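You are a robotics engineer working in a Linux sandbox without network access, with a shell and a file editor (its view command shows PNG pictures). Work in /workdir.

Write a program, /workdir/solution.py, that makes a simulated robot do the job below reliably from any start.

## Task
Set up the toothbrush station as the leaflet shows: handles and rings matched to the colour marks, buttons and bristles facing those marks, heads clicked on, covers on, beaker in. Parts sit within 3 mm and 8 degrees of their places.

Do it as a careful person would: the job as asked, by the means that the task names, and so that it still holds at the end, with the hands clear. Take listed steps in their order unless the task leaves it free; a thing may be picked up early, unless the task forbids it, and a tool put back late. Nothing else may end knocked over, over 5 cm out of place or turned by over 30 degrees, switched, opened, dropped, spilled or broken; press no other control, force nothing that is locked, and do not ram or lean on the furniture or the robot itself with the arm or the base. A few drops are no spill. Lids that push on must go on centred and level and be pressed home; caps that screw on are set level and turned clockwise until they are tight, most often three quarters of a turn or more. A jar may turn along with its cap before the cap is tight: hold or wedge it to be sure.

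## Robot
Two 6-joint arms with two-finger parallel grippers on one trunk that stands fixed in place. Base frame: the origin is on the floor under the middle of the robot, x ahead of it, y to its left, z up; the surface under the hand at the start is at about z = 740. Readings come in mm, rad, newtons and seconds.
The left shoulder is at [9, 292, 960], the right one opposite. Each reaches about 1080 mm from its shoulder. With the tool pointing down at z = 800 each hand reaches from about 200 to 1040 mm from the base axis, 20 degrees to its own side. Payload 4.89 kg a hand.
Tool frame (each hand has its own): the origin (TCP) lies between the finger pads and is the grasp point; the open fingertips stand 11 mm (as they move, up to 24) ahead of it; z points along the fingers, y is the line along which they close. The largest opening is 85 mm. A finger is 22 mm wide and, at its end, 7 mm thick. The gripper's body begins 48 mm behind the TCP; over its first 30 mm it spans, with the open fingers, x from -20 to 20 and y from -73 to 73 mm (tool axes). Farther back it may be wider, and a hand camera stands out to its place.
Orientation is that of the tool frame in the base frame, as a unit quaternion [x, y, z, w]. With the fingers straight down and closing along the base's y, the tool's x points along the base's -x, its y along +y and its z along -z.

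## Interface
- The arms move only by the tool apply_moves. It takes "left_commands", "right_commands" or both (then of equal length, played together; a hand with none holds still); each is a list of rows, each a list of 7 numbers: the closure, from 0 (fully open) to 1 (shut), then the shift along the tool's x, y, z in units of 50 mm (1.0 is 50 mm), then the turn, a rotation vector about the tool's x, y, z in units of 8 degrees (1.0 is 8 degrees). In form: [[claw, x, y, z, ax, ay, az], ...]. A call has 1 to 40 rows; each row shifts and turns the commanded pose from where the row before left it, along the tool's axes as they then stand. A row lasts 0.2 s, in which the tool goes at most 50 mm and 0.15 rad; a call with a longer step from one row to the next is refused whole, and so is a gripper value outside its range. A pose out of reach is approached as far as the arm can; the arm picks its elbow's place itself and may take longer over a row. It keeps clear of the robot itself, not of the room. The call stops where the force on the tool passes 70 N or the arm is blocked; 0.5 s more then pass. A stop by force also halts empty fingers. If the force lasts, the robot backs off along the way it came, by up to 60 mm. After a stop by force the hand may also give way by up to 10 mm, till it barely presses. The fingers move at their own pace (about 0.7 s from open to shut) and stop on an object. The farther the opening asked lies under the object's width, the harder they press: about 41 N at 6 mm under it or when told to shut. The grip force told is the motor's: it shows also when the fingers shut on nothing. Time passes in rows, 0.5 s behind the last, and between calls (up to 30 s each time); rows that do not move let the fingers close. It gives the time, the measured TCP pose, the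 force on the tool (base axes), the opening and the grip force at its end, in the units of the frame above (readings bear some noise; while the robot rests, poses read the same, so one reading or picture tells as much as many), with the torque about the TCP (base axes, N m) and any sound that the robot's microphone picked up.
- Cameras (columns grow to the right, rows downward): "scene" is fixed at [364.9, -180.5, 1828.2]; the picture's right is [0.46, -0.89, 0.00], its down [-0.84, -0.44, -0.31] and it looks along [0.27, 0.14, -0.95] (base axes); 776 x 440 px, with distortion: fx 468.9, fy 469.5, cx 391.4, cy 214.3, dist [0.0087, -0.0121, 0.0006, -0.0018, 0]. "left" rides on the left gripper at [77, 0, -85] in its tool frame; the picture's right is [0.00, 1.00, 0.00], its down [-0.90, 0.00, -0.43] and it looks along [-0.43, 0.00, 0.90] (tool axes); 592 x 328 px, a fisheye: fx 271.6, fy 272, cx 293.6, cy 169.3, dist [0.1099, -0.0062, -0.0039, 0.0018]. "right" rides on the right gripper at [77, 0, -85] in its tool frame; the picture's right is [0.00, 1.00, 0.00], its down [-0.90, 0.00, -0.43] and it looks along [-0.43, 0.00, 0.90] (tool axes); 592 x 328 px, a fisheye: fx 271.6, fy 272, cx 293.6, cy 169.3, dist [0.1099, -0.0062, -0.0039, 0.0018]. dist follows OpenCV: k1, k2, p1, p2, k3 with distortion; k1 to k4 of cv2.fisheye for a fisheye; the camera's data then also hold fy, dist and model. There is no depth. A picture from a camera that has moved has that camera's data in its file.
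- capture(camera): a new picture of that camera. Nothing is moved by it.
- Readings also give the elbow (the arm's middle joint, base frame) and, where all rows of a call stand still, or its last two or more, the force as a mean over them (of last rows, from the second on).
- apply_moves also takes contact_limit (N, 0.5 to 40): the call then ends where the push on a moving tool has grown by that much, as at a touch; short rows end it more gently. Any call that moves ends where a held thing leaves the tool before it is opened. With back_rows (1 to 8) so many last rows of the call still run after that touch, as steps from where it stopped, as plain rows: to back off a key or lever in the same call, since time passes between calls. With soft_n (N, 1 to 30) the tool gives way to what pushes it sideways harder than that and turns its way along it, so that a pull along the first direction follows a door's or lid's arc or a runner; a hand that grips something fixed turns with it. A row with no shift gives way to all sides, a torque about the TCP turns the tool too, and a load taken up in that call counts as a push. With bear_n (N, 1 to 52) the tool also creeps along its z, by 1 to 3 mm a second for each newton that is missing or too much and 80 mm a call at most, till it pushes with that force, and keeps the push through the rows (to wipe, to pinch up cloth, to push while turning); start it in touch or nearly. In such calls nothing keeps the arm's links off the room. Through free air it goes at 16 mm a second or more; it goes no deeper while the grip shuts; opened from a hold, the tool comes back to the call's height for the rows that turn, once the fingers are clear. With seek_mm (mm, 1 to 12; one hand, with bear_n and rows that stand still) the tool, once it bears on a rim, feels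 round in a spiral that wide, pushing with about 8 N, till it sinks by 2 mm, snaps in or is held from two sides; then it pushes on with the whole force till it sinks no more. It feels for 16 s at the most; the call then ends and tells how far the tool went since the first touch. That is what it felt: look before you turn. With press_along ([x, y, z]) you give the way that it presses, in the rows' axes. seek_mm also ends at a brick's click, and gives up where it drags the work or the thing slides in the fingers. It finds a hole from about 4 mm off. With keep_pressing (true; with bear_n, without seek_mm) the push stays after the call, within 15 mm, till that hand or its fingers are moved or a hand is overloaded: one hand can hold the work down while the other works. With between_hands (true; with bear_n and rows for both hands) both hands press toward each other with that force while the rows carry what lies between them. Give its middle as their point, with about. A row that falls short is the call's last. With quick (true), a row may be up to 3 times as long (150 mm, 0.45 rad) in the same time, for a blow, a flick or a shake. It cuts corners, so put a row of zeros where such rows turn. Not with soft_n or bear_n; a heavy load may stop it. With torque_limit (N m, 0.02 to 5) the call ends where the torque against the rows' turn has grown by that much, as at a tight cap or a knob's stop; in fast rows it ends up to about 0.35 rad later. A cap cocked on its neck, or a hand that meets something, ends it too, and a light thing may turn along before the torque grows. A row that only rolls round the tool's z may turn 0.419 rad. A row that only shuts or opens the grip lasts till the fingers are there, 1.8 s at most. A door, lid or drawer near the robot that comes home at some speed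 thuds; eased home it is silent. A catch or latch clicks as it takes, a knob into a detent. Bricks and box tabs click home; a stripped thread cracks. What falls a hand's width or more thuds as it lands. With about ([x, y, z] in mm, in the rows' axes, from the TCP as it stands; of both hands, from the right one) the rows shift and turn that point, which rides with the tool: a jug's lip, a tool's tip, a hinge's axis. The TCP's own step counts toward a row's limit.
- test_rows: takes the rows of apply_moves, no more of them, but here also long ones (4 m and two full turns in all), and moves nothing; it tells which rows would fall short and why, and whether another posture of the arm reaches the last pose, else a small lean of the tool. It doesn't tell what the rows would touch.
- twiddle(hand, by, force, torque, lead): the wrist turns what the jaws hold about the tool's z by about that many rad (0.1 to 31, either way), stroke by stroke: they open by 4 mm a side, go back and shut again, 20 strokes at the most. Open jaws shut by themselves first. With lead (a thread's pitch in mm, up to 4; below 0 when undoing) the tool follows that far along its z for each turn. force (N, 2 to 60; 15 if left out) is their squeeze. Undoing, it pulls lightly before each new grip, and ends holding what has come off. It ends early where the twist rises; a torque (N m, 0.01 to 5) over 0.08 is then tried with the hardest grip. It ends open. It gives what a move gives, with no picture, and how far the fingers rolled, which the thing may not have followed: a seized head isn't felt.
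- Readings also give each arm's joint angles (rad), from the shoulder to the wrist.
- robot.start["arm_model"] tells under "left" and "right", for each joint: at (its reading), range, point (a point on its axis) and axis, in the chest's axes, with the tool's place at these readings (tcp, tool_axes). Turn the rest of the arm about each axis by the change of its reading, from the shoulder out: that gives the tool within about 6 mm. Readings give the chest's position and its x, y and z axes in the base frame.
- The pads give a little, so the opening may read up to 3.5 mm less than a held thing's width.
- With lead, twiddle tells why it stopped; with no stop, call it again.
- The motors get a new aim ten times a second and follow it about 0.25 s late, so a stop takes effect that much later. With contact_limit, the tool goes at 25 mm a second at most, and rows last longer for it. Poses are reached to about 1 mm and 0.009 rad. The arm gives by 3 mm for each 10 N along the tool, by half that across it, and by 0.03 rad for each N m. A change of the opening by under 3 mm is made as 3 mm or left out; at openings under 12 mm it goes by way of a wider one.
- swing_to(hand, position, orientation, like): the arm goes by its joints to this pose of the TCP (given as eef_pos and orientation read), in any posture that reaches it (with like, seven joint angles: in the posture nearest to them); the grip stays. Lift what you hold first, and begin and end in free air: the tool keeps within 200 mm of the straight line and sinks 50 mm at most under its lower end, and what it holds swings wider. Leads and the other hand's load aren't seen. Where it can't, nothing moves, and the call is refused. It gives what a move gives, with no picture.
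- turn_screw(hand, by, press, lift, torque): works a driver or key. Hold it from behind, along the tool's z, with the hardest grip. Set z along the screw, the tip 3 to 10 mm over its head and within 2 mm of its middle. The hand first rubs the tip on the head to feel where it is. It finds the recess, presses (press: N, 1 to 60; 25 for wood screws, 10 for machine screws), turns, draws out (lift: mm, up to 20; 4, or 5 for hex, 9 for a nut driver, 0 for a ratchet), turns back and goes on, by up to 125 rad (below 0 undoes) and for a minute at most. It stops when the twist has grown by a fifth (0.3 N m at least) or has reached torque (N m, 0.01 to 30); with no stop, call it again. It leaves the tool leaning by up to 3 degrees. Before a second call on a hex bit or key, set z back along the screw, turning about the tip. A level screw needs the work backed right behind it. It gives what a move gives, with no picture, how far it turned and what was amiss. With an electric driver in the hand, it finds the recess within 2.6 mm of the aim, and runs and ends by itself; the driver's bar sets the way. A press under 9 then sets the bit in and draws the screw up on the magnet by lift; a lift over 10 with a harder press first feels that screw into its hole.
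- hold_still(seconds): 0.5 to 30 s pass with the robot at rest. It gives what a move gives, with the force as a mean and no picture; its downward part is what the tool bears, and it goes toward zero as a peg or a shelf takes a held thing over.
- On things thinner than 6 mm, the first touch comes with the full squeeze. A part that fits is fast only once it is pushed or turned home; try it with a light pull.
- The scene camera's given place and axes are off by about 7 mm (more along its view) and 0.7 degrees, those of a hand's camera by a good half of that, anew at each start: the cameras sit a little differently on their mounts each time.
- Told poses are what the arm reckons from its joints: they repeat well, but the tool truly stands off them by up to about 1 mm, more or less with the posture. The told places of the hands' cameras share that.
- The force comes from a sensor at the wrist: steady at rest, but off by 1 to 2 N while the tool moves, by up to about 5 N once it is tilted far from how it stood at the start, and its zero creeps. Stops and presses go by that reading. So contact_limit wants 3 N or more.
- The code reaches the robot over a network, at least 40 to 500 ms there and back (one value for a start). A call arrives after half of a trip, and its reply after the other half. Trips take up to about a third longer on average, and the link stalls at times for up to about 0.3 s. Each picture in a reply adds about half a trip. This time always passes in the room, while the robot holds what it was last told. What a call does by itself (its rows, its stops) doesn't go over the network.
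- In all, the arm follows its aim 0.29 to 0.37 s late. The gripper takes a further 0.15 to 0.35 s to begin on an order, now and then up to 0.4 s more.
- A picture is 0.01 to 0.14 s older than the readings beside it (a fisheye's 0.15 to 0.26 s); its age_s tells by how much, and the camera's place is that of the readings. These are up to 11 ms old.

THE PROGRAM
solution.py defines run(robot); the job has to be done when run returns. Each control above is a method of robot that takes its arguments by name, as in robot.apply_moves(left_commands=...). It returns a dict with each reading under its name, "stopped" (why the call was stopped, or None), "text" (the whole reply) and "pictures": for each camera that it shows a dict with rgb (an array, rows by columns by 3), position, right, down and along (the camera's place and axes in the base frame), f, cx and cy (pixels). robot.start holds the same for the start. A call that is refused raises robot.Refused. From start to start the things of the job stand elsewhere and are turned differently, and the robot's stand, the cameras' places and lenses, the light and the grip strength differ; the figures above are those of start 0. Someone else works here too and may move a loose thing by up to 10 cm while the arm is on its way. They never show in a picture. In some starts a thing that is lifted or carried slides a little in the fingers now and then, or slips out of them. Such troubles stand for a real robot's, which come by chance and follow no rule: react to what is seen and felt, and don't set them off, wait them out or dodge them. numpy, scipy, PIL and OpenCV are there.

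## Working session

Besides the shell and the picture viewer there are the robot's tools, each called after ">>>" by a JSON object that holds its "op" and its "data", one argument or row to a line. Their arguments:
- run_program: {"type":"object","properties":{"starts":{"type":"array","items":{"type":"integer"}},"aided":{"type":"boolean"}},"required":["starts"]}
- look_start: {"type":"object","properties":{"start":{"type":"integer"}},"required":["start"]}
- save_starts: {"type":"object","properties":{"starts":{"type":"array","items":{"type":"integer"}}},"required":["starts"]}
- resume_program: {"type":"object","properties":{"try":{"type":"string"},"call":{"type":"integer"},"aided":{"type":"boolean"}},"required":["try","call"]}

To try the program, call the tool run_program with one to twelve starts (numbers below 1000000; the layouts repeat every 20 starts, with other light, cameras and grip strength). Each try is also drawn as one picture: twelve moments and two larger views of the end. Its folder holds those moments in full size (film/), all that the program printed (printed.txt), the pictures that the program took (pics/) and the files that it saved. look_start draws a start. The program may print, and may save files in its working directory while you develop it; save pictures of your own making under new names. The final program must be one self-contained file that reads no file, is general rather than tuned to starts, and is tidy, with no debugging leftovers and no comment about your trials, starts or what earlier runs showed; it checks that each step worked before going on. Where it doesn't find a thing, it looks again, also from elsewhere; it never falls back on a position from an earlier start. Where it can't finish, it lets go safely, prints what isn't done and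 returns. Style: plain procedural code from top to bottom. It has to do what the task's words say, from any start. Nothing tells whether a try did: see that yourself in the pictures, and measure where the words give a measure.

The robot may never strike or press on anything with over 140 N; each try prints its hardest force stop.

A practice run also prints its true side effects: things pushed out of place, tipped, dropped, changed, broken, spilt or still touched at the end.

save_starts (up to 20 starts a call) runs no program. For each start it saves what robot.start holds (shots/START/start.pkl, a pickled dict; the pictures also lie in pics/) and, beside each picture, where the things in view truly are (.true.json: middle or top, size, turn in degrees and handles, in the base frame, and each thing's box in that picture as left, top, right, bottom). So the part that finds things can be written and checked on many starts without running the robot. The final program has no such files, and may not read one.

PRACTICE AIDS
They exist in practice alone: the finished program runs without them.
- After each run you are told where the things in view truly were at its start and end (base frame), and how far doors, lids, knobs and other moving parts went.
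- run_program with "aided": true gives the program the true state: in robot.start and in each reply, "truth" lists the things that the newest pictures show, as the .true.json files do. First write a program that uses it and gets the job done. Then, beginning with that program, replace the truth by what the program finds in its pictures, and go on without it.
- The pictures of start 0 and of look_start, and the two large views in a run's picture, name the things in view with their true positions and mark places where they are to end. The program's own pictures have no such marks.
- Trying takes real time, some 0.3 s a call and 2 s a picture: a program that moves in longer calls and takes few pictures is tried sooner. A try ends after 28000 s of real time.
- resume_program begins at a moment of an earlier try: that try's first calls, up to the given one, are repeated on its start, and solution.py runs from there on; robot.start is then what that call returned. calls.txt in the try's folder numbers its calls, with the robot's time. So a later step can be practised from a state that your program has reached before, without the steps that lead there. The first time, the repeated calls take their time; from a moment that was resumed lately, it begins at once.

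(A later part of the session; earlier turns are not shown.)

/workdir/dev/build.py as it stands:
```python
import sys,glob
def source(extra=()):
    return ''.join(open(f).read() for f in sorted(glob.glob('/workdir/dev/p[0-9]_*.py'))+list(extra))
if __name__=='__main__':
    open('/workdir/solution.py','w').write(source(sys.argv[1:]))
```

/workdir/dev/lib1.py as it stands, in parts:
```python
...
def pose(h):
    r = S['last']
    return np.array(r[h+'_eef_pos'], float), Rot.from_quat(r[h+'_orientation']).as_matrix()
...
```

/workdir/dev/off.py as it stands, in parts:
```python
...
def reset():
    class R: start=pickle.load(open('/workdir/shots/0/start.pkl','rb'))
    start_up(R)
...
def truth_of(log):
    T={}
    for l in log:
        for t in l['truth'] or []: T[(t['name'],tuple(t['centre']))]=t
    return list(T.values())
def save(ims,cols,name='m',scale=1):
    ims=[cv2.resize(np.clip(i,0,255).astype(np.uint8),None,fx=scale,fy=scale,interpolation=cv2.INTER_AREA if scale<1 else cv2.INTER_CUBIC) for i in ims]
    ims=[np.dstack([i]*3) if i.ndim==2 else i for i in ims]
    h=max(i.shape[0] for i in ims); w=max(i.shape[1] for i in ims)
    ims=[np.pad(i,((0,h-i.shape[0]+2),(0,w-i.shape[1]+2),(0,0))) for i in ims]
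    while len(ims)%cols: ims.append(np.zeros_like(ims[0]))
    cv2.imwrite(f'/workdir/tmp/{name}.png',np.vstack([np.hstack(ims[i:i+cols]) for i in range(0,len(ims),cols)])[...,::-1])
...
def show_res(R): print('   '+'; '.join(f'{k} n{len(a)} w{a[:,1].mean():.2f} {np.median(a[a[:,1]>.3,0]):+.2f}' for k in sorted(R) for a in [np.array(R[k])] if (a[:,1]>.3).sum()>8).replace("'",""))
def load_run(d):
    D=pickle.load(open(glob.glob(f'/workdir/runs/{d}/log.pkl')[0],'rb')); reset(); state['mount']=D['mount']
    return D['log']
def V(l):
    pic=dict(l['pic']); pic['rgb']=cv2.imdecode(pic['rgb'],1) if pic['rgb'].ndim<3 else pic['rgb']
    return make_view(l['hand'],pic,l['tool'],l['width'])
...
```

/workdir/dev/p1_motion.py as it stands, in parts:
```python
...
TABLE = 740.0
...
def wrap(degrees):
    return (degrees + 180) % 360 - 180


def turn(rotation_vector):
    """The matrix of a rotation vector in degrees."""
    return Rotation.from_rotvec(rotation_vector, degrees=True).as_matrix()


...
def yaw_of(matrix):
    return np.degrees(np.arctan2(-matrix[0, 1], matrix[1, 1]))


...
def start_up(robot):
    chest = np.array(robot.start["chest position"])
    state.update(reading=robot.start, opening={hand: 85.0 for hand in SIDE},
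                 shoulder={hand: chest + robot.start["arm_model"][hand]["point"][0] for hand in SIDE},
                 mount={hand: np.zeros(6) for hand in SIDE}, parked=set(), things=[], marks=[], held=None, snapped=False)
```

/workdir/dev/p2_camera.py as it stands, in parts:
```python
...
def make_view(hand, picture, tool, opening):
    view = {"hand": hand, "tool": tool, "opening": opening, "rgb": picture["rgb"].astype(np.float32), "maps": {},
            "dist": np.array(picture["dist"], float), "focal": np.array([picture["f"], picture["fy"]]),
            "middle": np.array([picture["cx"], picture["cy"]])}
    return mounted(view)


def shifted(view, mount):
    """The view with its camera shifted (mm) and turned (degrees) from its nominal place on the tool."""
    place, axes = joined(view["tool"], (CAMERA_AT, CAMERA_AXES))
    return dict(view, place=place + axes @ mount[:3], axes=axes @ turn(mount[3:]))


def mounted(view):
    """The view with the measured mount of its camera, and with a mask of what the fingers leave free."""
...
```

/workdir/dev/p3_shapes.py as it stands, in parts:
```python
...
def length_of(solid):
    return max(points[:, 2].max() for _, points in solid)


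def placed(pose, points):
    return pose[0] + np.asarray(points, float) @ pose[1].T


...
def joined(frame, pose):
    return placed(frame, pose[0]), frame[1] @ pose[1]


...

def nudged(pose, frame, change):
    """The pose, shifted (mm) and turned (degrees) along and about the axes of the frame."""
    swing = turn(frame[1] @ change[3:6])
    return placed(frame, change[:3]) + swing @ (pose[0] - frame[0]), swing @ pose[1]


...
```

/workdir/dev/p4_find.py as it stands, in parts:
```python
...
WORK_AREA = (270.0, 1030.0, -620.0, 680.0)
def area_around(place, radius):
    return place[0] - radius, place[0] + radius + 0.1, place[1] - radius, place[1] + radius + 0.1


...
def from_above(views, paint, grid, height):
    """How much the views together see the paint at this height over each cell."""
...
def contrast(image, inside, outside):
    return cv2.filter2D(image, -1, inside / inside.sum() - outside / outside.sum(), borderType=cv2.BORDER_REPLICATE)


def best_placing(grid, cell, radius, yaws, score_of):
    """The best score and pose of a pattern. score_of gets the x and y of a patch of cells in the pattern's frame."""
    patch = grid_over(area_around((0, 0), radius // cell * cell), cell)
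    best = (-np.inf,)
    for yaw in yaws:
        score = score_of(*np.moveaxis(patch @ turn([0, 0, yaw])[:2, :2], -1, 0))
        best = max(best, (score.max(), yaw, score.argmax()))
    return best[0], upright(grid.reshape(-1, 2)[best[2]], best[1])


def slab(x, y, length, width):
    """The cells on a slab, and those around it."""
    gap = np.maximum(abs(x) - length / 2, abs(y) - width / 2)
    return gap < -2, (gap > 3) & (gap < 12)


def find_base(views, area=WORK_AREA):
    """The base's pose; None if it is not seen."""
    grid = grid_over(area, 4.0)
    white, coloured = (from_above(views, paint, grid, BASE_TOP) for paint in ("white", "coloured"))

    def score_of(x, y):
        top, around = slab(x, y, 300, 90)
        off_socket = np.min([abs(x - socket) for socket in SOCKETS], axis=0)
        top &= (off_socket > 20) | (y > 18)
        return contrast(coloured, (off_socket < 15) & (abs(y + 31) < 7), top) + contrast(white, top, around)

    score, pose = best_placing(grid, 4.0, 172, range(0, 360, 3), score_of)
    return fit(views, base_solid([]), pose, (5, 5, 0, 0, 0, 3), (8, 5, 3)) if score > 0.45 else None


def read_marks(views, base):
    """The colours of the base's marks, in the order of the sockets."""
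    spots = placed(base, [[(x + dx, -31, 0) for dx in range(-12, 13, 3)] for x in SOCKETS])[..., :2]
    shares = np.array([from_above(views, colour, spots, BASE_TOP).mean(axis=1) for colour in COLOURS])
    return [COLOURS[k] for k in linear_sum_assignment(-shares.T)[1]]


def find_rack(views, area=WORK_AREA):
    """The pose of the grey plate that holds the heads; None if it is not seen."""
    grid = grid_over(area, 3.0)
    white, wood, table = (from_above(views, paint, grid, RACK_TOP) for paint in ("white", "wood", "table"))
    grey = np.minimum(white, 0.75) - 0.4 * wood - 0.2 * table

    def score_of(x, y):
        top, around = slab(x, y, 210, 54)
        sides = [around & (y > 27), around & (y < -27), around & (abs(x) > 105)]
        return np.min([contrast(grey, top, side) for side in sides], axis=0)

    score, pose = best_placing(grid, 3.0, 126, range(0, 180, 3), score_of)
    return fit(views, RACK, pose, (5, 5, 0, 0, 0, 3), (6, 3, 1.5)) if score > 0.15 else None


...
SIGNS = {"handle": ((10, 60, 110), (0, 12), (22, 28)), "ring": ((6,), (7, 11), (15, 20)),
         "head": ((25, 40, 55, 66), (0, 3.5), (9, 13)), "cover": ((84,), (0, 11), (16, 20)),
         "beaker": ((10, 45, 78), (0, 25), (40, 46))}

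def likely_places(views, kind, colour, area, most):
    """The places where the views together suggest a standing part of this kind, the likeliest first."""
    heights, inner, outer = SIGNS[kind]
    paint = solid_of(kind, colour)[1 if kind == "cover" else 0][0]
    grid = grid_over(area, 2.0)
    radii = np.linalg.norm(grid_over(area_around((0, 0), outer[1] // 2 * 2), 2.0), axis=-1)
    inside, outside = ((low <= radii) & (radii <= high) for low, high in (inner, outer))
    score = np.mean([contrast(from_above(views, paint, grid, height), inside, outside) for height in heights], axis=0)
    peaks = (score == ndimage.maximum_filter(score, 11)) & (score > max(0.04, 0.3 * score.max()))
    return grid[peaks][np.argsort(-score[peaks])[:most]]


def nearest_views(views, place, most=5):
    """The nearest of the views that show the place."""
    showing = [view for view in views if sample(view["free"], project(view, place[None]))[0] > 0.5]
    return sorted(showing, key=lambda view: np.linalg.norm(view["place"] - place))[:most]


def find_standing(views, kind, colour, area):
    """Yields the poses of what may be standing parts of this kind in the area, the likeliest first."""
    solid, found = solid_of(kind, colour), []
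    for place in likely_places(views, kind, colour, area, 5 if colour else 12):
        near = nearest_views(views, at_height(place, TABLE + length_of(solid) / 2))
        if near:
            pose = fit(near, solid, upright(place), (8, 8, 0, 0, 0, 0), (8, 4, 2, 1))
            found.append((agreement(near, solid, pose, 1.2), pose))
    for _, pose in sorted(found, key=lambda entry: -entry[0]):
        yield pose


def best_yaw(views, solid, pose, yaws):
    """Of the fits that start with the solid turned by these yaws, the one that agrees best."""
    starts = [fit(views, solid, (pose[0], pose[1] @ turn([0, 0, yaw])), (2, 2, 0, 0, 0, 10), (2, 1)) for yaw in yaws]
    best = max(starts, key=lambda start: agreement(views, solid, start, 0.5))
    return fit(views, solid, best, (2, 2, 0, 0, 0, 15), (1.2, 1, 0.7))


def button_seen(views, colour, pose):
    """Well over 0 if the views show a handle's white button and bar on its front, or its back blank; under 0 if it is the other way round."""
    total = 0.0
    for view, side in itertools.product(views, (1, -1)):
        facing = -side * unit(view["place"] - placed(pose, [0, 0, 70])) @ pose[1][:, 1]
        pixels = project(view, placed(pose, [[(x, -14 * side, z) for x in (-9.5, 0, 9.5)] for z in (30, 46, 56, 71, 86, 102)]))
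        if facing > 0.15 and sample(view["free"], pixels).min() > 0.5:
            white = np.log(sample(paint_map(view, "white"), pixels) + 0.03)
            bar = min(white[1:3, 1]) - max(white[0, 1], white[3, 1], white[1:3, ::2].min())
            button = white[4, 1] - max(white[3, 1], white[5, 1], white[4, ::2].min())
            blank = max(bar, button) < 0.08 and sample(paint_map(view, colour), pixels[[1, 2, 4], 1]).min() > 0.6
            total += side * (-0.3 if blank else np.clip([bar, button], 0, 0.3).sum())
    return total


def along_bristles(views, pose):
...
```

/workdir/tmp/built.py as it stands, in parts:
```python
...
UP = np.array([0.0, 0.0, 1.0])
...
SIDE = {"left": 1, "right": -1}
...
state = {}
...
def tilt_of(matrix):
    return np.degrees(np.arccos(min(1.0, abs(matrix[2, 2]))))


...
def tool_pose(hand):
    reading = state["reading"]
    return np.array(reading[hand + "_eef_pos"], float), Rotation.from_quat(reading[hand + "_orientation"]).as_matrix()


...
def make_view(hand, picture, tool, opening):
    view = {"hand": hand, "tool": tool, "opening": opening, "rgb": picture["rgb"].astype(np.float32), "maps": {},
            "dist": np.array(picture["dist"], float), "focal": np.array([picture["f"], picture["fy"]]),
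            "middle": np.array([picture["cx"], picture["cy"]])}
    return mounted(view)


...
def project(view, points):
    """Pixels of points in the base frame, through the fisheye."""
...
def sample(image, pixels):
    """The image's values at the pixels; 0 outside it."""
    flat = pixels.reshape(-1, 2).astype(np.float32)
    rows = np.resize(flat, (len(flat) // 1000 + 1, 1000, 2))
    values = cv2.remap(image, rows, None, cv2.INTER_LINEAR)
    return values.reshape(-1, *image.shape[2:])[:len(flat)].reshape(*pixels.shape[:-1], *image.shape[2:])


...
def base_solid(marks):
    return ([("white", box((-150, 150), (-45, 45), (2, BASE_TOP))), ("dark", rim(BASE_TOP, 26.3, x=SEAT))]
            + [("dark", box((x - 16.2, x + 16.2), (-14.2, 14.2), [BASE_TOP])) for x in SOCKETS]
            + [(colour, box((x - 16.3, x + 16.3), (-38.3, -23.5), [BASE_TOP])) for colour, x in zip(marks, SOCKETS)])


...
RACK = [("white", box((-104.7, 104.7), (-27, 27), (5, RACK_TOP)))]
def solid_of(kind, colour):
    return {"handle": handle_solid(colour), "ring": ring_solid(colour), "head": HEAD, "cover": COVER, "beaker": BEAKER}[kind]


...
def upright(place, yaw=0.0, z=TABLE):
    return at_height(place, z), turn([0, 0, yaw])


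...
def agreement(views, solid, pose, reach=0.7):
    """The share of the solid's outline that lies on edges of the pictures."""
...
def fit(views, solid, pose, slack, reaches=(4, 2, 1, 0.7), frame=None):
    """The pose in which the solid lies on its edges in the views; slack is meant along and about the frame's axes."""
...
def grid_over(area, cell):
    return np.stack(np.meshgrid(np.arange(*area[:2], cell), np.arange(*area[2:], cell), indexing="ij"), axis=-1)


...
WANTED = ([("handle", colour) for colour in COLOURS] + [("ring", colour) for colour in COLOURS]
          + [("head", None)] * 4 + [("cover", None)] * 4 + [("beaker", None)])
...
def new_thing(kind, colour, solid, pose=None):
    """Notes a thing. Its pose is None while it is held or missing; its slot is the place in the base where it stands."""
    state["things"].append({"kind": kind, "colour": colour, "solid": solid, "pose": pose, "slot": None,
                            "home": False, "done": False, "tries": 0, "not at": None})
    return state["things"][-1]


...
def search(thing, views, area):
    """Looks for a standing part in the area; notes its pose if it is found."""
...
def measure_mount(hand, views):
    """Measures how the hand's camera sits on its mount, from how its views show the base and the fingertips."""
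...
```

View /workdir/tmp/m.png

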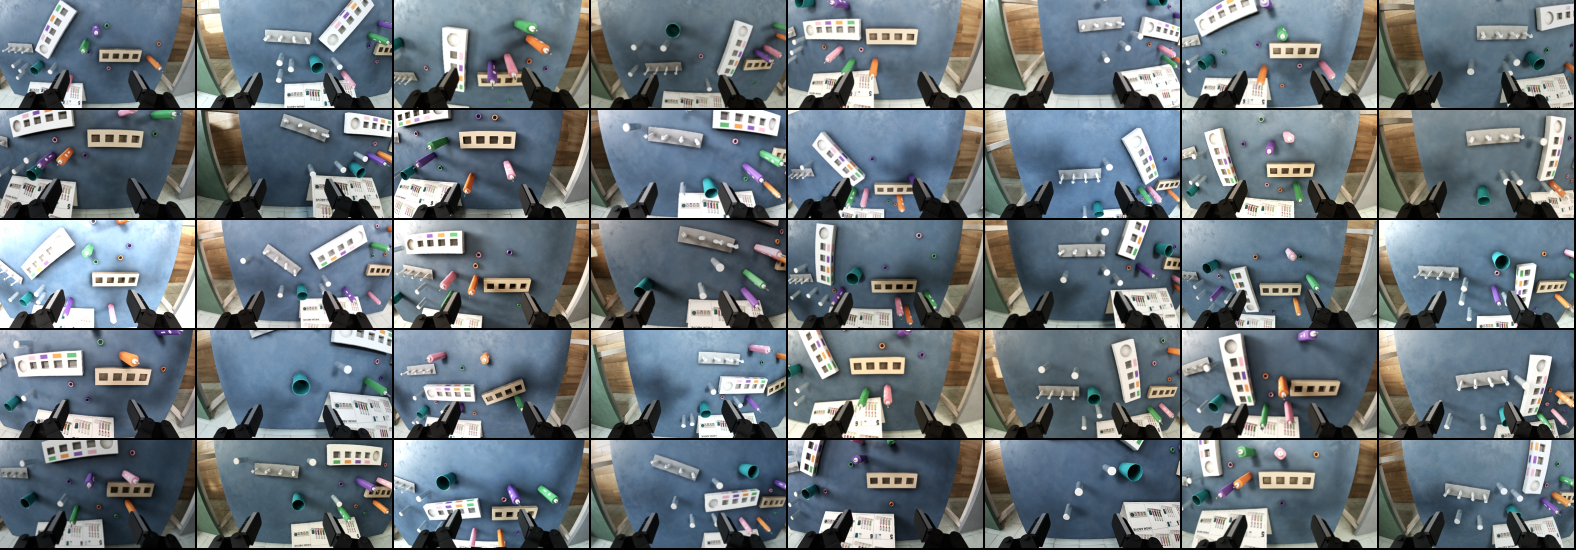

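```bash
cd /workdir && cat > tmp/e4.py <<'E'
exec(open('/workdir/dev/off.py').read())
D=pickle.load(open('tmp/surveys.pkl','rb'))
def tab(vs):
    o=[]
    for v in vs:
        g=grid_over((350,850,-450,500),8.).reshape(-1,2); px=project(v,np.c_[g,np.full(len(g),740)]); ok=sample(v['free'],px)>.99
        o.append(sample(v['rgb'],px)[ok])
    o=np.vstack(o); l=o.sum(1); a,b=np.percentile(l,[10,50]); o=o[(l>a)&(l<b)]
    t=np.median(o/o[:,1:2],0); return '%3.0f %.2f %.2f'%(np.median(o[:,1]),t[0],t[2])
def st(s,h):
    S=pickle.load(open(f'shots/{s}/start.pkl','rb')); state['reading']=S
    return make_view(h,S['pictures'][h],tool_pose(h),85)
for r,(L,T,m) in list(D.items())[::2]:
    s=int(r.split('start')[1]); line=r
    for h in SIDE:
        vs=[V(l) for l in L[:12] if l['hand']==h]
        line+=' | '+tab(vs)+' ('+' '.join(tab([v])[4:8] for v in vs)+') '+(tab([st(s,h)]) if s<20 else '')
    print(line)
for s in range(1000,1020): print(s,tab([st(s,'left')]),'|',tab([st(s,'right')]),end='    ' if s%2==0 else '\n')
E
python3 tmp/e4.py
```

```text
018_start0 |  80 0.76 1.27 (0.75 0.76 0.76 0.75 0.76 0.77)  78 0.74 1.28 |  83 0.79 1.23 (0.79 0.79 0.79 0.79 0.79 0.79)  71 0.78 1.24
018_start2 |  95 0.78 1.20 (0.77 0.77 0.78 0.78 0.78 0.79) 107 0.77 1.20 |  86 0.79 1.21 (0.79 0.79 0.78 0.79 0.80 0.79)  90 0.79 1.21
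018_start4 |  72 0.84 1.15 (0.84 0.85 0.84 0.84 0.84 0.85)  80 0.84 1.14 |  79 0.78 1.21 (0.78 0.78 0.77 0.78 0.78 0.77)  79 0.77 1.21
019_start10 |  97 0.81 1.15 (0.80 0.80 0.81 0.81 0.82 0.82)  93 0.80 1.15 |  99 0.79 1.20 (0.78 0.78 0.78 0.79 0.80 0.79) 104 0.78 1.21
019_start12 |  95 0.78 1.20 (0.78 0.78 0.78 0.77 0.78 0.79)  78 0.76 1.21 |  93 0.77 1.20 (0.78 0.77 0.77 0.78 0.78 0.75)  84 0.76 1.21
019_start6 | 106 0.80 1.19 (0.79 0.79 0.80 0.79 0.81 0.81)  93 0.79 1.20 | 123 0.80 1.21 (0.80 0.80 0.80 0.80 0.81 0.81) 112 0.80 1.21
019_start8 |  85 0.76 1.23 (0.76 0.75 0.76 0.75 0.76 0.77)  97 0.76 1.23 |  85 0.79 1.17 (0.79 0.79 0.79 0.79 0.79 0.79)  88 0.79 1.17
022_start14 |  94 0.84 1.18 (0.83 0.83 0.84 0.83 0.84 0.84)  92 0.83 1.18 |  87 0.82 1.13 (0.83 0.82 0.82 0.83 0.83 0.82)  77 0.82 1.13
022_start16 |  85 0.82 1.15 (0.82 0.82 0.82 0.82 0.83 0.83)  82 0.81 1.15 |  94 0.78 1.22 (0.77 0.77 0.78 0.78 0.79 0.78)  88 0.77 1.22
022_start18 | 106 0.85 1.18 (0.84 0.84 0.85 0.84 0.85 0.86) 105 0.85 1.18 | 101 0.78 1.24 (0.78 0.78 0.78 0.79 0.79 0.77)  97 0.78 1.24
022_start26 | 118 0.86 1.10 (0.86 0.86 0.86 0.86 0.87 0.87)  | 106 0.83 1.12 (0.83 0.83 0.82 0.84 0.84 0.84) 
023_start40 |  96 0.79 1.21 (0.78 0.79 0.79 0.78 0.79 0.80)  |  98 0.82 1.20 (0.82 0.82 0.82 0.82 0.83 0.82) 
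023_start42 | 103 0.93 1.03 (0.92 0.92 0.93 0.93 0.94 0.95)  |  96 0.83 1.12 (0.82 0.81 0.82 0.84 0.84 0.83) 
023_start44 |  90 0.81 1.20 (0.80 0.81 0.81 0.80 0.81 0.82)  |  80 0.80 1.20 (0.80 0.80 0.80 0.80 0.80 0.80) 
1000  97 0.78 1.22 |  95 0.77 1.20    1001 101 0.82 1.10 |  80 0.83 1.11
1002 110 0.83 1.16 | 119 0.82 1.20    1003 128 0.82 1.14 | 108 0.81 1.13
1004  73 0.79 1.18 |  81 0.78 1.19    1005  86 0.83 1.18 | 103 0.80 1.24
1006 120 0.78 1.24 | 131 0.75 1.27    1007 131 0.86 1.07 | 112 0.86 1.07
1008 182 0.82 1.18 | 116 0.84 1.21    1009 109 0.87 1.10 |  67 0.85 1.14
1010  86 0.79 1.17 |  91 0.79 1.17    1011 108 0.79 1.17 | 116 0.78 1.18
1012  98 0.83 1.20 | 107 0.76 1.25    1013 119 0.82 1.19 | 125 0.77 1.20
1014 105 0.86 1.06 |  90 0.84 1.09    1015  81 0.82 1.14 |  96 0.80 1.16
1016  61 0.76 1.23 |  77 0.78 1.14    1017 114 0.75 1.25 |  81 0.73 1.29
1018  77 0.80 1.23 |  76 0.76 1.27    1019 110 0.82 1.11 | 104 0.79 1.16
```

```bash
cd /workdir && python3 - <<'E'
import re
def sub(f,a,b,n=1):
    s=open(f).read(); assert s.count(a)>=1,(f,a); open(f,'w').write(s.replace(a,b) if n==0 else s.replace(a,b,n))
sub('dev/p1_motion.py','''                 mount={hand: np.zeros(6) for hand in SIDE}, parked=set(), things=[], marks=[], held=None, snapped=False)
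''','''                 mount={hand: np.zeros(6) for hand in SIDE}, gains={hand: np.ones(3) for hand in SIDE},
                 parked=set(), things=[], marks=[], held=None, snapped=False)
    for hand in SIDE:
        balance_colours(make_view(hand, robot.start["pictures"][hand], tool_pose(hand), 85.0))
''')
sub('dev/p2_camera.py','''    view = {"hand": hand, "tool": tool, "opening": opening, "rgb": picture["rgb"].astype(np.float32), "maps": {},
''','''    rgb = np.float32(picture["rgb"])
    rgb += np.minimum(rgb, 1.7 * (255 - rgb)) * np.float32(state["gains"][hand] - 1)
    view = {"hand": hand, "tool": tool, "opening": opening, "rgb": rgb, "maps": {},
''')
sub('dev/p2_camera.py','''def shifted(view, mount):''','''def balance_colours(view):
    """Notes the gains that give the table its usual blue in this camera, judging by where it does not glare."""
    grid = grid_over((350.0, 850.0, -450.0, 500.0), 8.0)
    pixels = project(view, np.dstack([grid, np.full(grid.shape[:2], TABLE)]))
    colours = sample(view["rgb"], pixels)[sample(view["free"], pixels) > 0.99] + 1
    matt = colours[np.argsort(colours.sum(axis=1))[len(colours) // 10:len(colours) // 2]]
    state["gains"][view["hand"]] = np.clip([0.79, 1.0, 1.2] / np.median(matt / matt[:, 1:2], axis=0), 0.8, 1.25)


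def shifted(view, mount):''')
sub('dev/p4_find.py','''def best_placing(grid, cell, radius, yaws, score_of):
    """The best score and pose of a pattern. score_of gets the x and y of a patch of cells in the pattern's frame."""
    patch = grid_over(area_around((0, 0), radius // cell * cell), cell)
    best = (-np.inf,)
    for yaw in yaws:
        score = score_of(*np.moveaxis(patch @ turn([0, 0, yaw])[:2, :2], -1, 0))
        best = max(best, (score.max(), yaw, score.argmax()))
    return best[0], upright(grid.reshape(-1, 2)[best[2]], best[1])
''','''def peaks_of(score, most):
    """The cells at which the score peaks, the highest first."""
    cells = np.argwhere((score == ndimage.maximum_filter(score, 11)) & (score > max(0.04, 0.3 * score.max())))
    return sorted(map(tuple, cells), key=lambda cell: -score[cell])[:most]


def best_placings(grid, radius, yaws, score_of, most):
    """The poses in which a pattern scores best. score_of gets the x and y of a patch of cells in the pattern's frame."""
    cell = grid[1, 0, 0] - grid[0, 0, 0]
    patch = grid_over(area_around((0, 0), radius // cell * cell), cell)
    scores = np.array([score_of(*np.moveaxis(patch @ turn([0, 0, yaw])[:2, :2], -1, 0)) for yaw in yaws])
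    return [upright(grid[peak], yaws[scores.argmax(axis=0)[peak]]) for peak in peaks_of(scores.max(axis=0), most)]


def best_fixture(views, solid, starts, least):
    """Of the fits from these starts, the one that agrees best with the views; None if it agrees too little."""
    poses = [fit(views, solid, start, (5, 5, 0, 0, 0, 3), (8, 5, 3, 1.5)) for start in starts]
    shares = [agreement(views, solid, pose, 3) for pose in poses]
    return poses[np.argmax(shares)] if max(shares, default=0) > least else None
''')
sub('dev/p4_find.py','''    score, pose = best_placing(grid, 4.0, 172, range(0, 360, 3), score_of)
    return fit(views, base_solid([]), pose, (5, 5, 0, 0, 0, 3), (8, 5, 3)) if score > 0.45 else None
''','''    return best_fixture(views, base_solid([]), best_placings(grid, 172, range(0, 360, 3), score_of, 4), 0.1)
''')
sub('dev/p4_find.py','''    score, pose = best_placing(grid, 3.0, 126, range(0, 180, 3), score_of)
    return fit(views, RACK, pose, (5, 5, 0, 0, 0, 3), (6, 3, 1.5)) if score > 0.15 else None
''','''    return best_fixture(views, RACK, best_placings(grid, 126, range(0, 180, 3), score_of, 4), 0.1)
''')
sub('dev/p4_find.py','''    peaks = (score == ndimage.maximum_filter(score, 11)) & (score > max(0.04, 0.3 * score.max()))
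    return grid[peaks][np.argsort(-score[peaks])[:most]]
''','''    return [grid[peak] for peak in peaks_of(score, most)]
''')
s=open('dev/off.py').read()
i=s.index('def load_run(d):'); j=s.index('def V(l):'); k=s.rindex('def load_run(d):')
s=s[:i]+s[j:k]+'''def set_gains(L):
    for h in SIDE:
        state['gains'][h]=np.ones(3); balance_colours(V([l for l in L if l['hand']==h][0]))
def load_run(d):
    D=pickle.load(open(f'/workdir/runs/{d}/log.pkl','rb')); reset(); L=D['log']; state['mount']=D['mount']; load_run.calls=D.get('calls')
    if int(d[:3])<=18: state['mount']=pickle.load(open(f'/workdir/runs/{d}/mount.pkl','rb'))
    set_gains(L); return L
'''
open('dev/off.py','w').write(s)
E
cat > tmp/e5.py <<'E'
exec(open('/workdir/dev/off.py').read())
D=pickle.load(open('tmp/surveys.pkl','rb'))
_bf=best_fixture
def best_fixture(views,solid,starts,least):
    poses=[fit(views, solid, start, (5, 5, 0, 0, 0, 3), (8, 5, 3, 1.5)) for start in starts]
    print('  ',np.array([agreement(views,solid,p,3) for p in poses]),end='')
    return _bf(views,solid,starts,least)
for r,(L,T,m) in list(D.items())[int(sys.argv[1])::2]:
    reset(); set_gains(L); vs=[V(l) for l in L[:12]]
    tb=[t for t in T if 'base' in t['name']][0]
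    print(r,end=''); p=find_base(vs); print(' err',p[0][:2]-tb['centre'][:2],'%.0f'%wrap(yaw_of(p[1])-tb['yaw']),end='')
    state['marks']=read_marks(vs,p); state['base']=new_thing('base',None,base_solid(state['marks']),p)
    vs=[V(l) for l in L]
    for h in ('left','right'): measure_mount(h,[v for v in vs if v['hand']==h])
    vs=[mounted(v) for v in vs[:12]]
    state['rack']=new_thing('rack',None,RACK,find_rack(vs))
    bad=[]
    for k,c in WANTED:
        t=new_thing(k,c,solid_of(k,c)); 
        if not search(t,vs,WORK_AREA): bad.append((k,c,None)); continue
        e=min([np.linalg.norm(q['centre'][:2]-t['pose'][0][:2]) for q in T if ' '+k in q['name'] and (not c or c in q['name'])] or [0])
        if e>3 and not(k=='head' and e>30): bad.append((k,c,round(e)))
    print(' dm %.1f'%max(abs(state['mount'][h]-m[h])[:3].max() for h in SIDE),bad,flush=True)
    if r.endswith('42'): pickle.dump(state['mount'],open('tmp/mount42.pkl','wb'))
E
export OMP_NUM_THREADS=1 OPENBLAS_NUM_THREADS=1; (python3 tmp/e5.py 0 > tmp/o0 2>&1 &  python3 tmp/e5.py 1 > tmp/o1 2>&1; wait); cat tmp/o0 tmp/o1
```

```text
018_start0   [0.44 0.3  0.32 0.05] err [-8.84 -1.63] 1   [0.73 0.16 0.21 0.16] dm 0.0 []
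018_start2   [0.52 0.36 0.38 0.07] err [-2.67 -1.57] -1   [0.75 0.14 0.53 0.16] dm 0.0 []
018_start4   [0.61 0.42 0.43 0.14] err [0.71 0.44] 0   [0.7  0.14 0.13 0.13] dm 0.0 []
019_start10   [0.39 0.3  0.33 0.05] err [0.94 4.64] -0   [0.76 0.18 0.25 0.12] dm 0.0 []
019_start12   [0.52 0.36 0.37 0.29] err [-0.25 -1.35] -0   [0.7  0.15 0.15 0.13] dm 0.0 []
019_start6   [0.53 0.37 0.38 0.05] err [-1.34  3.87] -0   [0.76 0.16 0.12 0.17] dm 0.0 []
019_start8   [0.52 0.35 0.37 0.04] err [-6.75 -5.08] -1   [0.72 0.13 0.15 0.11] dm 0.0 []
022_start14   [0.55 0.39 0.41 0.3 ] err [-3.08 -1.63] 0   [0.74 0.18 0.19 0.15] dm 0.0 []
022_start16   [0.75 0.53 0.49 0.4 ] err [ 0.19 -1.51] -0   [0.76 0.16 0.14 0.16] dm 0.0 []
022_start18   [0.41 0.28 0.31 0.07] err [-1.82  0.5 ] 0   [0.78 0.32 0.17 0.16] dm 0.0 [('ring', 'purple', None)]
022_start26   [0.44 0.3  0.35 0.06] err [-2.89 -0.66] -3   [0.76 0.18 0.19 0.15] dm 0.0 []
023_start40   [0.44 0.29 0.33 0.03] err [-0.92 -5.74] 0   [0.79 0.16 0.31 0.14] dm 0.0 []
023_start42   [0.34 0.28 0.25 0.06] err [-1.45 -3.35] -1   [0.76 0.16 0.14 0.53] dm 17.0 []
023_start44   [0.39 0.26 0.27 0.05] err [4.69 4.91] -0   [0.77 0.15 0.14 0.46] dm 0.0 []
018_start1   [0.67 0.5  0.47 0.36] err [-1.22 -2.36] -0   [0.76 0.15 0.43 0.32] dm 0.0 []
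018_start3   [0.63 0.42 0.42 0.14] err [ 4.24 -0.71] 1   [0.75 0.13 0.15 0.19] dm 0.0 []
018_start5   [0.63 0.41 0.42 0.06] err [-3.47 -5.07] -0   [0.74 0.14 0.15 0.14] dm 0.0 []
019_start11   [0.6  0.42 0.43 0.35] err [ 0.57 -2.01] -0   [0.74 0.16 0.16 0.12] dm 0.0 []
019_start13   [0.5  0.38 0.38 0.3 ] err [-0.13 -1.4 ] 0   [0.73 0.09 0.15 0.5 ] dm 0.0 []
019_start7   [0.56 0.41 0.38 0.34] err [ 0.18 -2.46] 0   [0.74 0.16 0.15 0.06] dm 0.0 []
019_start9   [0.51 0.36 0.36 0.29] err [-1.19 -1.02] -0   [0.74 0.5  0.15 0.47] dm 0.0 []
022_start15   [0.42 0.3  0.3  0.06] err [-4.39 -1.04] -0   [0.74 0.18 0.1  0.14] dm 0.0 []
022_start17   [0.59 0.44 0.4  0.17] err [-1.1  -4.57] 1   [0.77 0.55 0.17 0.5 ] dm 0.0 []
022_start19   [0.47 0.35 0.36 0.1 ] err [ 1.76 -0.51] -0   [0.72 0.15 0.14 0.18] dm 0.0 []
022_start33   [0.58 0.38 0.4  0.05] err [-0.76 -1.82] -0   [0.74 0.5  0.16 0.09] dm 0.0 []
023_start41   [0.4  0.29 0.3  0.23] err [-2.    0.18] 0   [0.74 0.41 0.14 0.14] dm 0.0 []
023_start43   [0.5  0.36 0.32 0.11] err [-2.26 -1.6 ] -0   [0.78 0.14 0.16 0.16] dm 0.0 []
```

```bash
cd /workdir && python3 - <<'E'
def sub(f,a,b):
    s=open(f).read(); assert s.count(a)==1,(f,a); open(f,'w').write(s.replace(a,b))
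sub('dev/p4_find.py',"shares = [agreement(views, solid, pose, 3) for pose in poses]","shares = [agreement(views, solid, pose, 3) - 0.05 * rank for rank, pose in enumerate(poses)]")
sub('dev/p4_find.py',"score_of, 4), 0.1)\n\n\ndef read","score_of, 4), 0.18)\n\n\ndef read")
sub('dev/p4_find.py',"score_of, 4), 0.1)","score_of, 4), 0.35)")
E
cat > tmp/e6.py <<'E'
exec(open('/workdir/dev/off.py').read())
ims=[]
for r in ('023_start40','023_start41','023_start43','023_start44'):
    L=load_run(r); A=L[-24:]
    ims+=[V(A[i])['rgb'] for i in (3,9)]
    T={}
    for l in A:
        for t in l['truth'] or []: T[(t['name'],tuple(t['centre']))]=t
    print(r,'; '.join('%s %s y%d t%d'%(t['name'].replace('toothbrush ','').replace('travel ',''),np.array(t['centre']).astype(int),t['yaw'],t['tilt']) for t in T.values()))
print(list(T.values())[-1])
save(ims,2,scale=1.3)
E
python3 tmp/e6.py
```

```text
023_start40 charging base [ 552 -123  757] y-37 t0; green brush handle [587  27 753] y-38 t90; green ring [492 128 744] y-48 t0; clear brush cover [ 692 -241  753] y153 t90; orange brush handle [507 179 756] y-172 t90; orange ring [574 335 744] y-160 t180; clear brush cover [ 775 -315  753] y-92 t90; purple brush handle [538  92 814] y-80 t0; purple ring [691  98 744] y-11 t0; clear brush cover [ 751 -154  782] y-74 t0; pink brush handle [842 -68 814] y-14 t0; pink ring [728 149 750] y-176 t90; clear brush cover [ 901 -843   13] y72 t90; teal rinse beaker [ 674 -337  774] y28 t75; brush head [ 606 -253  747] y-94 t90; brush head [ 638 -361  783] y-139 t0
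023_start41 
023_start43 charging base [560  65 757] y-74 t0; green brush handle [562 345 753] y-113 t90; green ring [667  21 744] y4 t0; clear brush cover [336 -68 753] y-174 t90; orange brush handle [854 136 753] y-169 t90; orange ring [988 376 744] y-126 t0; clear brush cover [611   6 816] y-111 t0; purple brush handle [541 261 814] y4 t0; purple ring [693 194 744] y-29 t0; clear brush cover [ 860 -369  753] y71 t90; pink brush handle [804 522 814] y105 t0; pink ring [795 309 744] y-5 t0; clear brush cover [ 868 -315  753] y88 t90; teal rinse beaker [ 847 -195  767] y86 t87; brush head [ 572 -131  747] y104 t90; brush head [ 552 -198  747] y-111 t90
023_start44 charging base [543   5 757] y-87 t0; green brush handle [385 273 753] y-67 t90; green ring [578 318 744] y-13 t0; clear brush cover [ 729 -129  753] y-24 t90; orange brush handle [599 180 753] y-119 t90; orange ring [468 508 750] y53 t90; clear brush cover [631  18 753] y-116 t90; purple brush handle [702  45 814] y-141 t0; purple ring [703 187 750] y-47 t90; clear brush cover [ 698 -108  753] y-28 t90; pink brush handle [527 347 814] y118 t0; pink ring [663  65 744] y-7 t0; clear brush cover [ 485 -472  753] y-107 t90; teal rinse beaker [629 -92 782] y22 t56; brush head [ 542 -233  747] y125 t93; brush head [ 555 -291  752] y102 t81
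{'name': 'brush head', 'centre': [555.0, -291.0, 752.0], 'size': [14.0, 15.0, 70.0], 'yaw': 102.0, 'tilt': 81, 'foot_top_z': [739.0, 765.0]}
```

View /workdir/tmp/m.png

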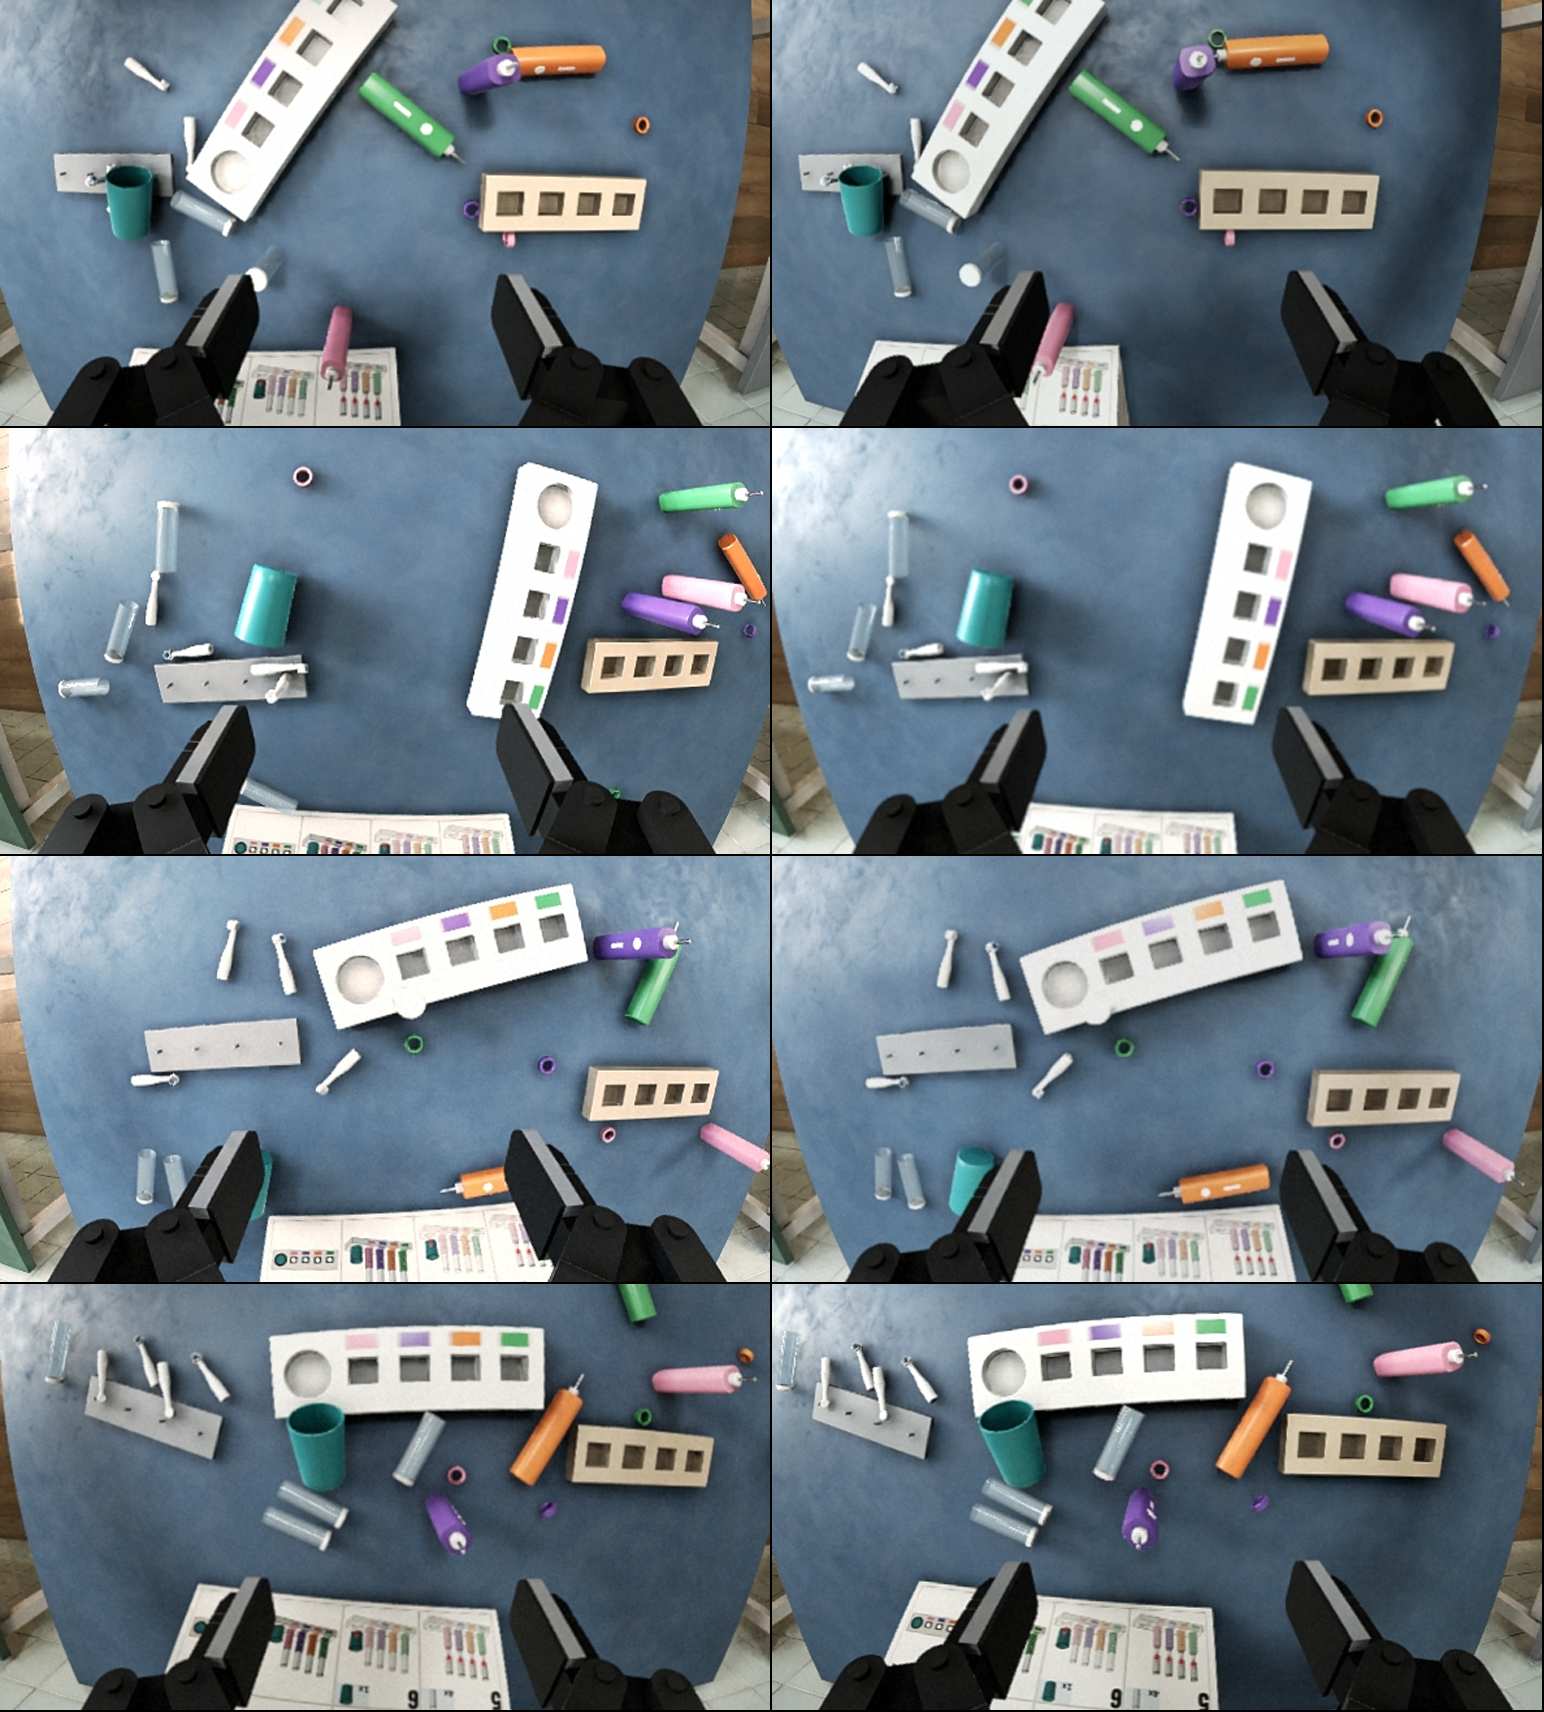

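```bash
cd /workdir && cp -r dev tmp/dev_before_lying && python3 - <<'E'
def sub(f,a,b):
    s=open(f).read(); assert s.count(a)==1,(f,a); open(f,'w').write(s.replace(a,b))
sub('dev/p3_shapes.py','''def nudged(pose, frame, change):''','''def laid(frame, solid, roll=0.0):
    """The pose of a solid that lies with its middle at the frame's origin and its top toward the frame's x."""
    return joined(frame, (np.array([-length_of(solid) / 2, 0, 0]), turn([0, 90, 0]) @ turn([0, 0, roll])))


def is_lying(pose):
    return tilt_of(pose[1]) > 30


def heading_of(pose):
    """The way in which the top of a lying solid points."""
    return np.degrees(np.arctan2(pose[1][1, 2], pose[1][0, 2]))


def nudged(pose, frame, change):''')
s=open('dev/p4_find.py').read()
i=s.index('def likely_places'); j=s.index('def best_yaw')
s=s[:i]+'''def nearest_views(views, place, most=5):
    """The nearest of the views that show the place."""
    showing = [view for view in views if sample(view["free"], project(view, place[None]))[0] > 0.5]
    return sorted(showing, key=lambda view: np.linalg.norm(view["place"] - place))[:most]


def find_standing(views, kind, colour, area, ground=0.0):
    """The poses of what may be parts of this kind that stand in the area, so high over the table."""
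    heights, inner, outer = SIGNS[kind]
    solid = solid_of(kind, colour)
    paint = solid[1 if kind == "cover" else 0][0]
    grid = grid_over(area, 2.0)
    radii = np.linalg.norm(grid_over(area_around((0, 0), outer[1] // 2 * 2), 2.0), axis=-1)
    inside, outside = ((low <= radii) & (radii <= high) for low, high in (inner, outer))
    score = np.mean([contrast(from_above(views, paint, grid, ground + height), inside, outside) for height in heights], axis=0)
    found = []
    for peak in peaks_of(score, 5 if colour else 12):
        start = upright(grid[peak], 0, TABLE + ground)
        near = nearest_views(views, start[0] + UP * length_of(solid) / 2)
        if near:
            found.append(fit(near, solid, start, (8, 8, 0, 0, 0, 0), (8, 4, 2, 1)))
    return found


# For each kind as it lies: the length and width of what shows its paint, and the turns about its axis that look different.
SIGNS_LYING = {"handle": (118, 28, (0, 90)), "ring": (10, 22, (0,)), "head": (70, 11, range(0, 360, 60)),
               "cover": (85, 26, (0,)), "beaker": (82, 54, (0,))}


def fit_lying(views, solid, pose, reaches):
    """The pose in which a lying solid, which may lean on something, lies on its edges in the views."""
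    middle = placed(pose, UP * length_of(solid) / 2)
    return fit(views, solid, pose, (5, 5, 3, 8, 3, 6), reaches, upright(middle, heading_of(pose), middle[2]))


def best_lying(views, kind, solid, frame):
    """Of the fits that start with the solid lying along the frame's x, either way round, the one that agrees best."""
    length, _, rolls = SIGNS_LYING[kind]
    ends = [joined(frame, joined((np.zeros(3), turn([0, 0, yaw])), ([(length_of(solid) - length) / 2, 0, 0], np.eye(3))))
            for yaw in (0, 180)]
    poses = [fit_lying(views, solid, laid(end, solid, roll), (6, 3, 1.5)) for end in ends for roll in rolls]
    return fit_lying(views, solid, max(poses, key=lambda pose: agreement(views, solid, pose, 1.0)), (2, 1))


def find_lying(views, kind, colour, area, ground=0.0):
    """The poses of what may be parts of this kind that lie in the area, so high over the table."""
    length, width, _ = SIGNS_LYING[kind]
    solid = solid_of(kind, colour)
    grid = grid_over(area, 2.0)
    seen = from_above(views, "white" if kind == "cover" else solid[0][0], grid, ground + width / 2)

    def score_of(x, y):
        top, around = slab(x, y, length, width)
        halves = [contrast(seen, top & (x * end >= 0), around & (y * side > width / 2)) for end in (1, -1) for side in (1, -1)]
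        return np.mean(np.sort(halves, axis=0)[1:3], axis=0)

    found = []
    for place, axes in best_placings(grid, length / 2 + 20, range(0, 180, 10), score_of, 5 if colour else 14):
        place = place + UP * (ground + width / 2)
        near = nearest_views(views, place, 4)
        if near:
            found.append(best_lying(near, kind, solid, (place, axes)))
    return found


'''+s[j:]
open('dev/p4_find.py','w').write(s)
E
cat > tmp/e7.py <<'E'
exec(open('/workdir/dev/off.py').read())
ims=[]
for r in sys.argv[2:]:
    L=load_run(r); A=L[-24:]; vs=[V(l) for l in A[:12]]
    T=truth_of(A); out=[]
    for k,c in dict.fromkeys(WANTED):
        if sys.argv[1]!='all' and k not in sys.argv[1]: continue
        t0=time.time(); S=solid_of(k,c); F=find_lying(vs,k,c,WORK_AREA); row=[]
        for p in F:
            m=placed(p,UP*length_of(S)/2); near=nearest_views(vs,m,4); a=agreement(near,S,p,1.2)
            tt=[t for t in T if ' '+k in t['name'] and (not c or c in t['name']) and 20<t['tilt']<160]
            e=min([np.linalg.norm(t['centre']-m) for t in tt] or [999])
            row.append((a,e,m,p))
        row.sort(key=lambda x:-x[0])
        print(r[-2:],k,c,'%.1fs'%(time.time()-t0),' '.join('%.2f%s'%(a,'*%.0f'%e if e<20 else '') for a,e,m,p in row[:8]),flush=True)
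        out+=[(a,k,S,p) for a,e,m,p in row[:6] if a>.25]
    for i in (3,8):
        v=vs[i]; im=cv2.resize(v['rgb'],None,fx=1.3,fy=1.3).clip(0,255).astype(np.uint8)
        for a,k,S,p in out:
            q=(project(v,placed(p,[[0,0,0],[0,0,length_of(S)]]))*1.3).astype(int).tolist()
            cv2.arrowedLine(im,q[0],q[1],(255,0,0),1,tipLength=.15); cv2.putText(im,'%s%.0f'%(k[:3],a*100),q[0],0,.35,(255,255,0))
        ims.append(im)
save(ims,2,name='m'+sys.argv[2][-2:])
E
export OMP_NUM_THREADS=1 OPENBLAS_NUM_THREADS=1; (python3 tmp/e7.py all 023_start40 023_start41 > tmp/o0 2>&1 &  python3 tmp/e7.py all 023_start43 023_start44 > tmp/o1 2>&1; wait); cat tmp/o0 tmp/o1
```

```text
40 handle green 2.7s 0.61*1
40 handle orange 2.5s 0.65*1 0.22 0.21 0.20 0.19
40 handle purple 2.5s 0.12 0.07 0.06 0.06 0.05
40 handle pink 2.5s 0.18 0.15 0.10 0.07 0.05
40 ring green 2.0s 0.41 0.38 0.31 0.28 0.21
40 ring orange 1.9s 0.51 0.36 0.30 0.21 0.13
40 ring purple 1.3s 0.40 0.35 0.26
40 ring pink 1.5s 0.65*3 0.33 0.24
40 head None 8.5s 0.80 0.74*1 0.47 0.42 0.40 0.39 0.37 0.36
40 cover None 3.5s 0.50 0.45 0.41 0.41 0.39 0.38 0.38 0.38
40 beaker None 1.8s 0.68*0
41 handle green 3.1s 0.17 0.13 0.10 0.05 0.04
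41 handle orange 2.2s 0.58
41 handle purple 2.4s 0.10 0.10 0.05 0.04 0.04
41 handle pink 2.5s 0.12 0.09 0.06 0.05 0.05
41 ring green 1.9s 0.48 0.35 0.30 0.26 0.21
41 ring orange 1.9s 0.45 0.34 0.25 0.18 0.13
41 ring purple 1.9s 0.46 0.34 0.26 0.21 0.17
41 ring pink 1.5s 0.38 0.26 0.25 0.22 0.21
41 head None 8.9s 0.81 0.78 0.74 0.41 0.39 0.37 0.36 0.34
41 cover None 2.9s 0.61 0.58 0.46 0.45 0.43 0.41 0.41 0.39
41 beaker None 1.9s 0.54
43 handle green 2.7s 0.67*3
43 handle orange 2.2s 0.74*3
43 handle purple 2.7s 0.15 0.10 0.09 0.06 0.06
43 handle pink 2.0s 0.17 0.16
43 ring green 1.7s 0.41 0.32 0.26 0.19 0.16
43 ring orange 1.8s 0.51 0.34 0.33 0.33 0.32
43 ring purple 1.7s 0.42 0.22 0.18
43 ring pink 1.6s 0.47 0.29 0.25 0.13
43 head None 8.6s 0.82 0.79*0 0.79*0 0.75 0.41 0.41 0.40 0.40
43 cover None 3.9s 0.47 0.47 0.47 0.45 0.44 0.43 0.43 0.40
43 beaker None 1.9s 0.58*2
44 handle green 2.7s 0.65*2
44 handle orange 2.5s 0.69*2 0.24 0.24 0.23 0.22
44 handle purple 2.6s 0.09 0.09 0.08 0.07 0.05
44 handle pink 2.8s 0.17 0.12 0.12 0.07 0.06
44 ring green 2.4s 0.52 0.36 0.35 0.29 0.14
44 ring orange 2.6s 0.68*3 0.38 0.34 0.33 0.32
44 ring purple 1.3s 0.54*4 0.20 0.18
44 ring pink 1.8s 0.46 0.28 0.23 0.19
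44 head None 9.0s 0.79*1 0.78*2 0.73 0.42 0.41 0.39 0.36 0.35
44 cover None 3.3s 0.65*2 0.48 0.44 0.43 0.43 0.42 0.41 0.40
44 beaker None 1.8s 0.31*6
```

```bash
cd /workdir && cat > tmp/e8.py <<'E'
exec(open('/workdir/dev/off.py').read())
ims=[]
for r in ('023_start40','023_start41','023_start43','023_start44'):
    L=load_run(r); A=L[-24:]; vs=[V(l) for l in A[:12]]
    grid=grid_over((300,950,-560,100),2.0)
    w=from_above(vs,'white',grid,13); t=from_above(vs,'table',grid,13)
    ims+=[np.clip(w*400-40,0,255),t*255]
save(ims,4,scale=1.1)
E
python3 tmp/e8.py
```

```text
(no output)
```

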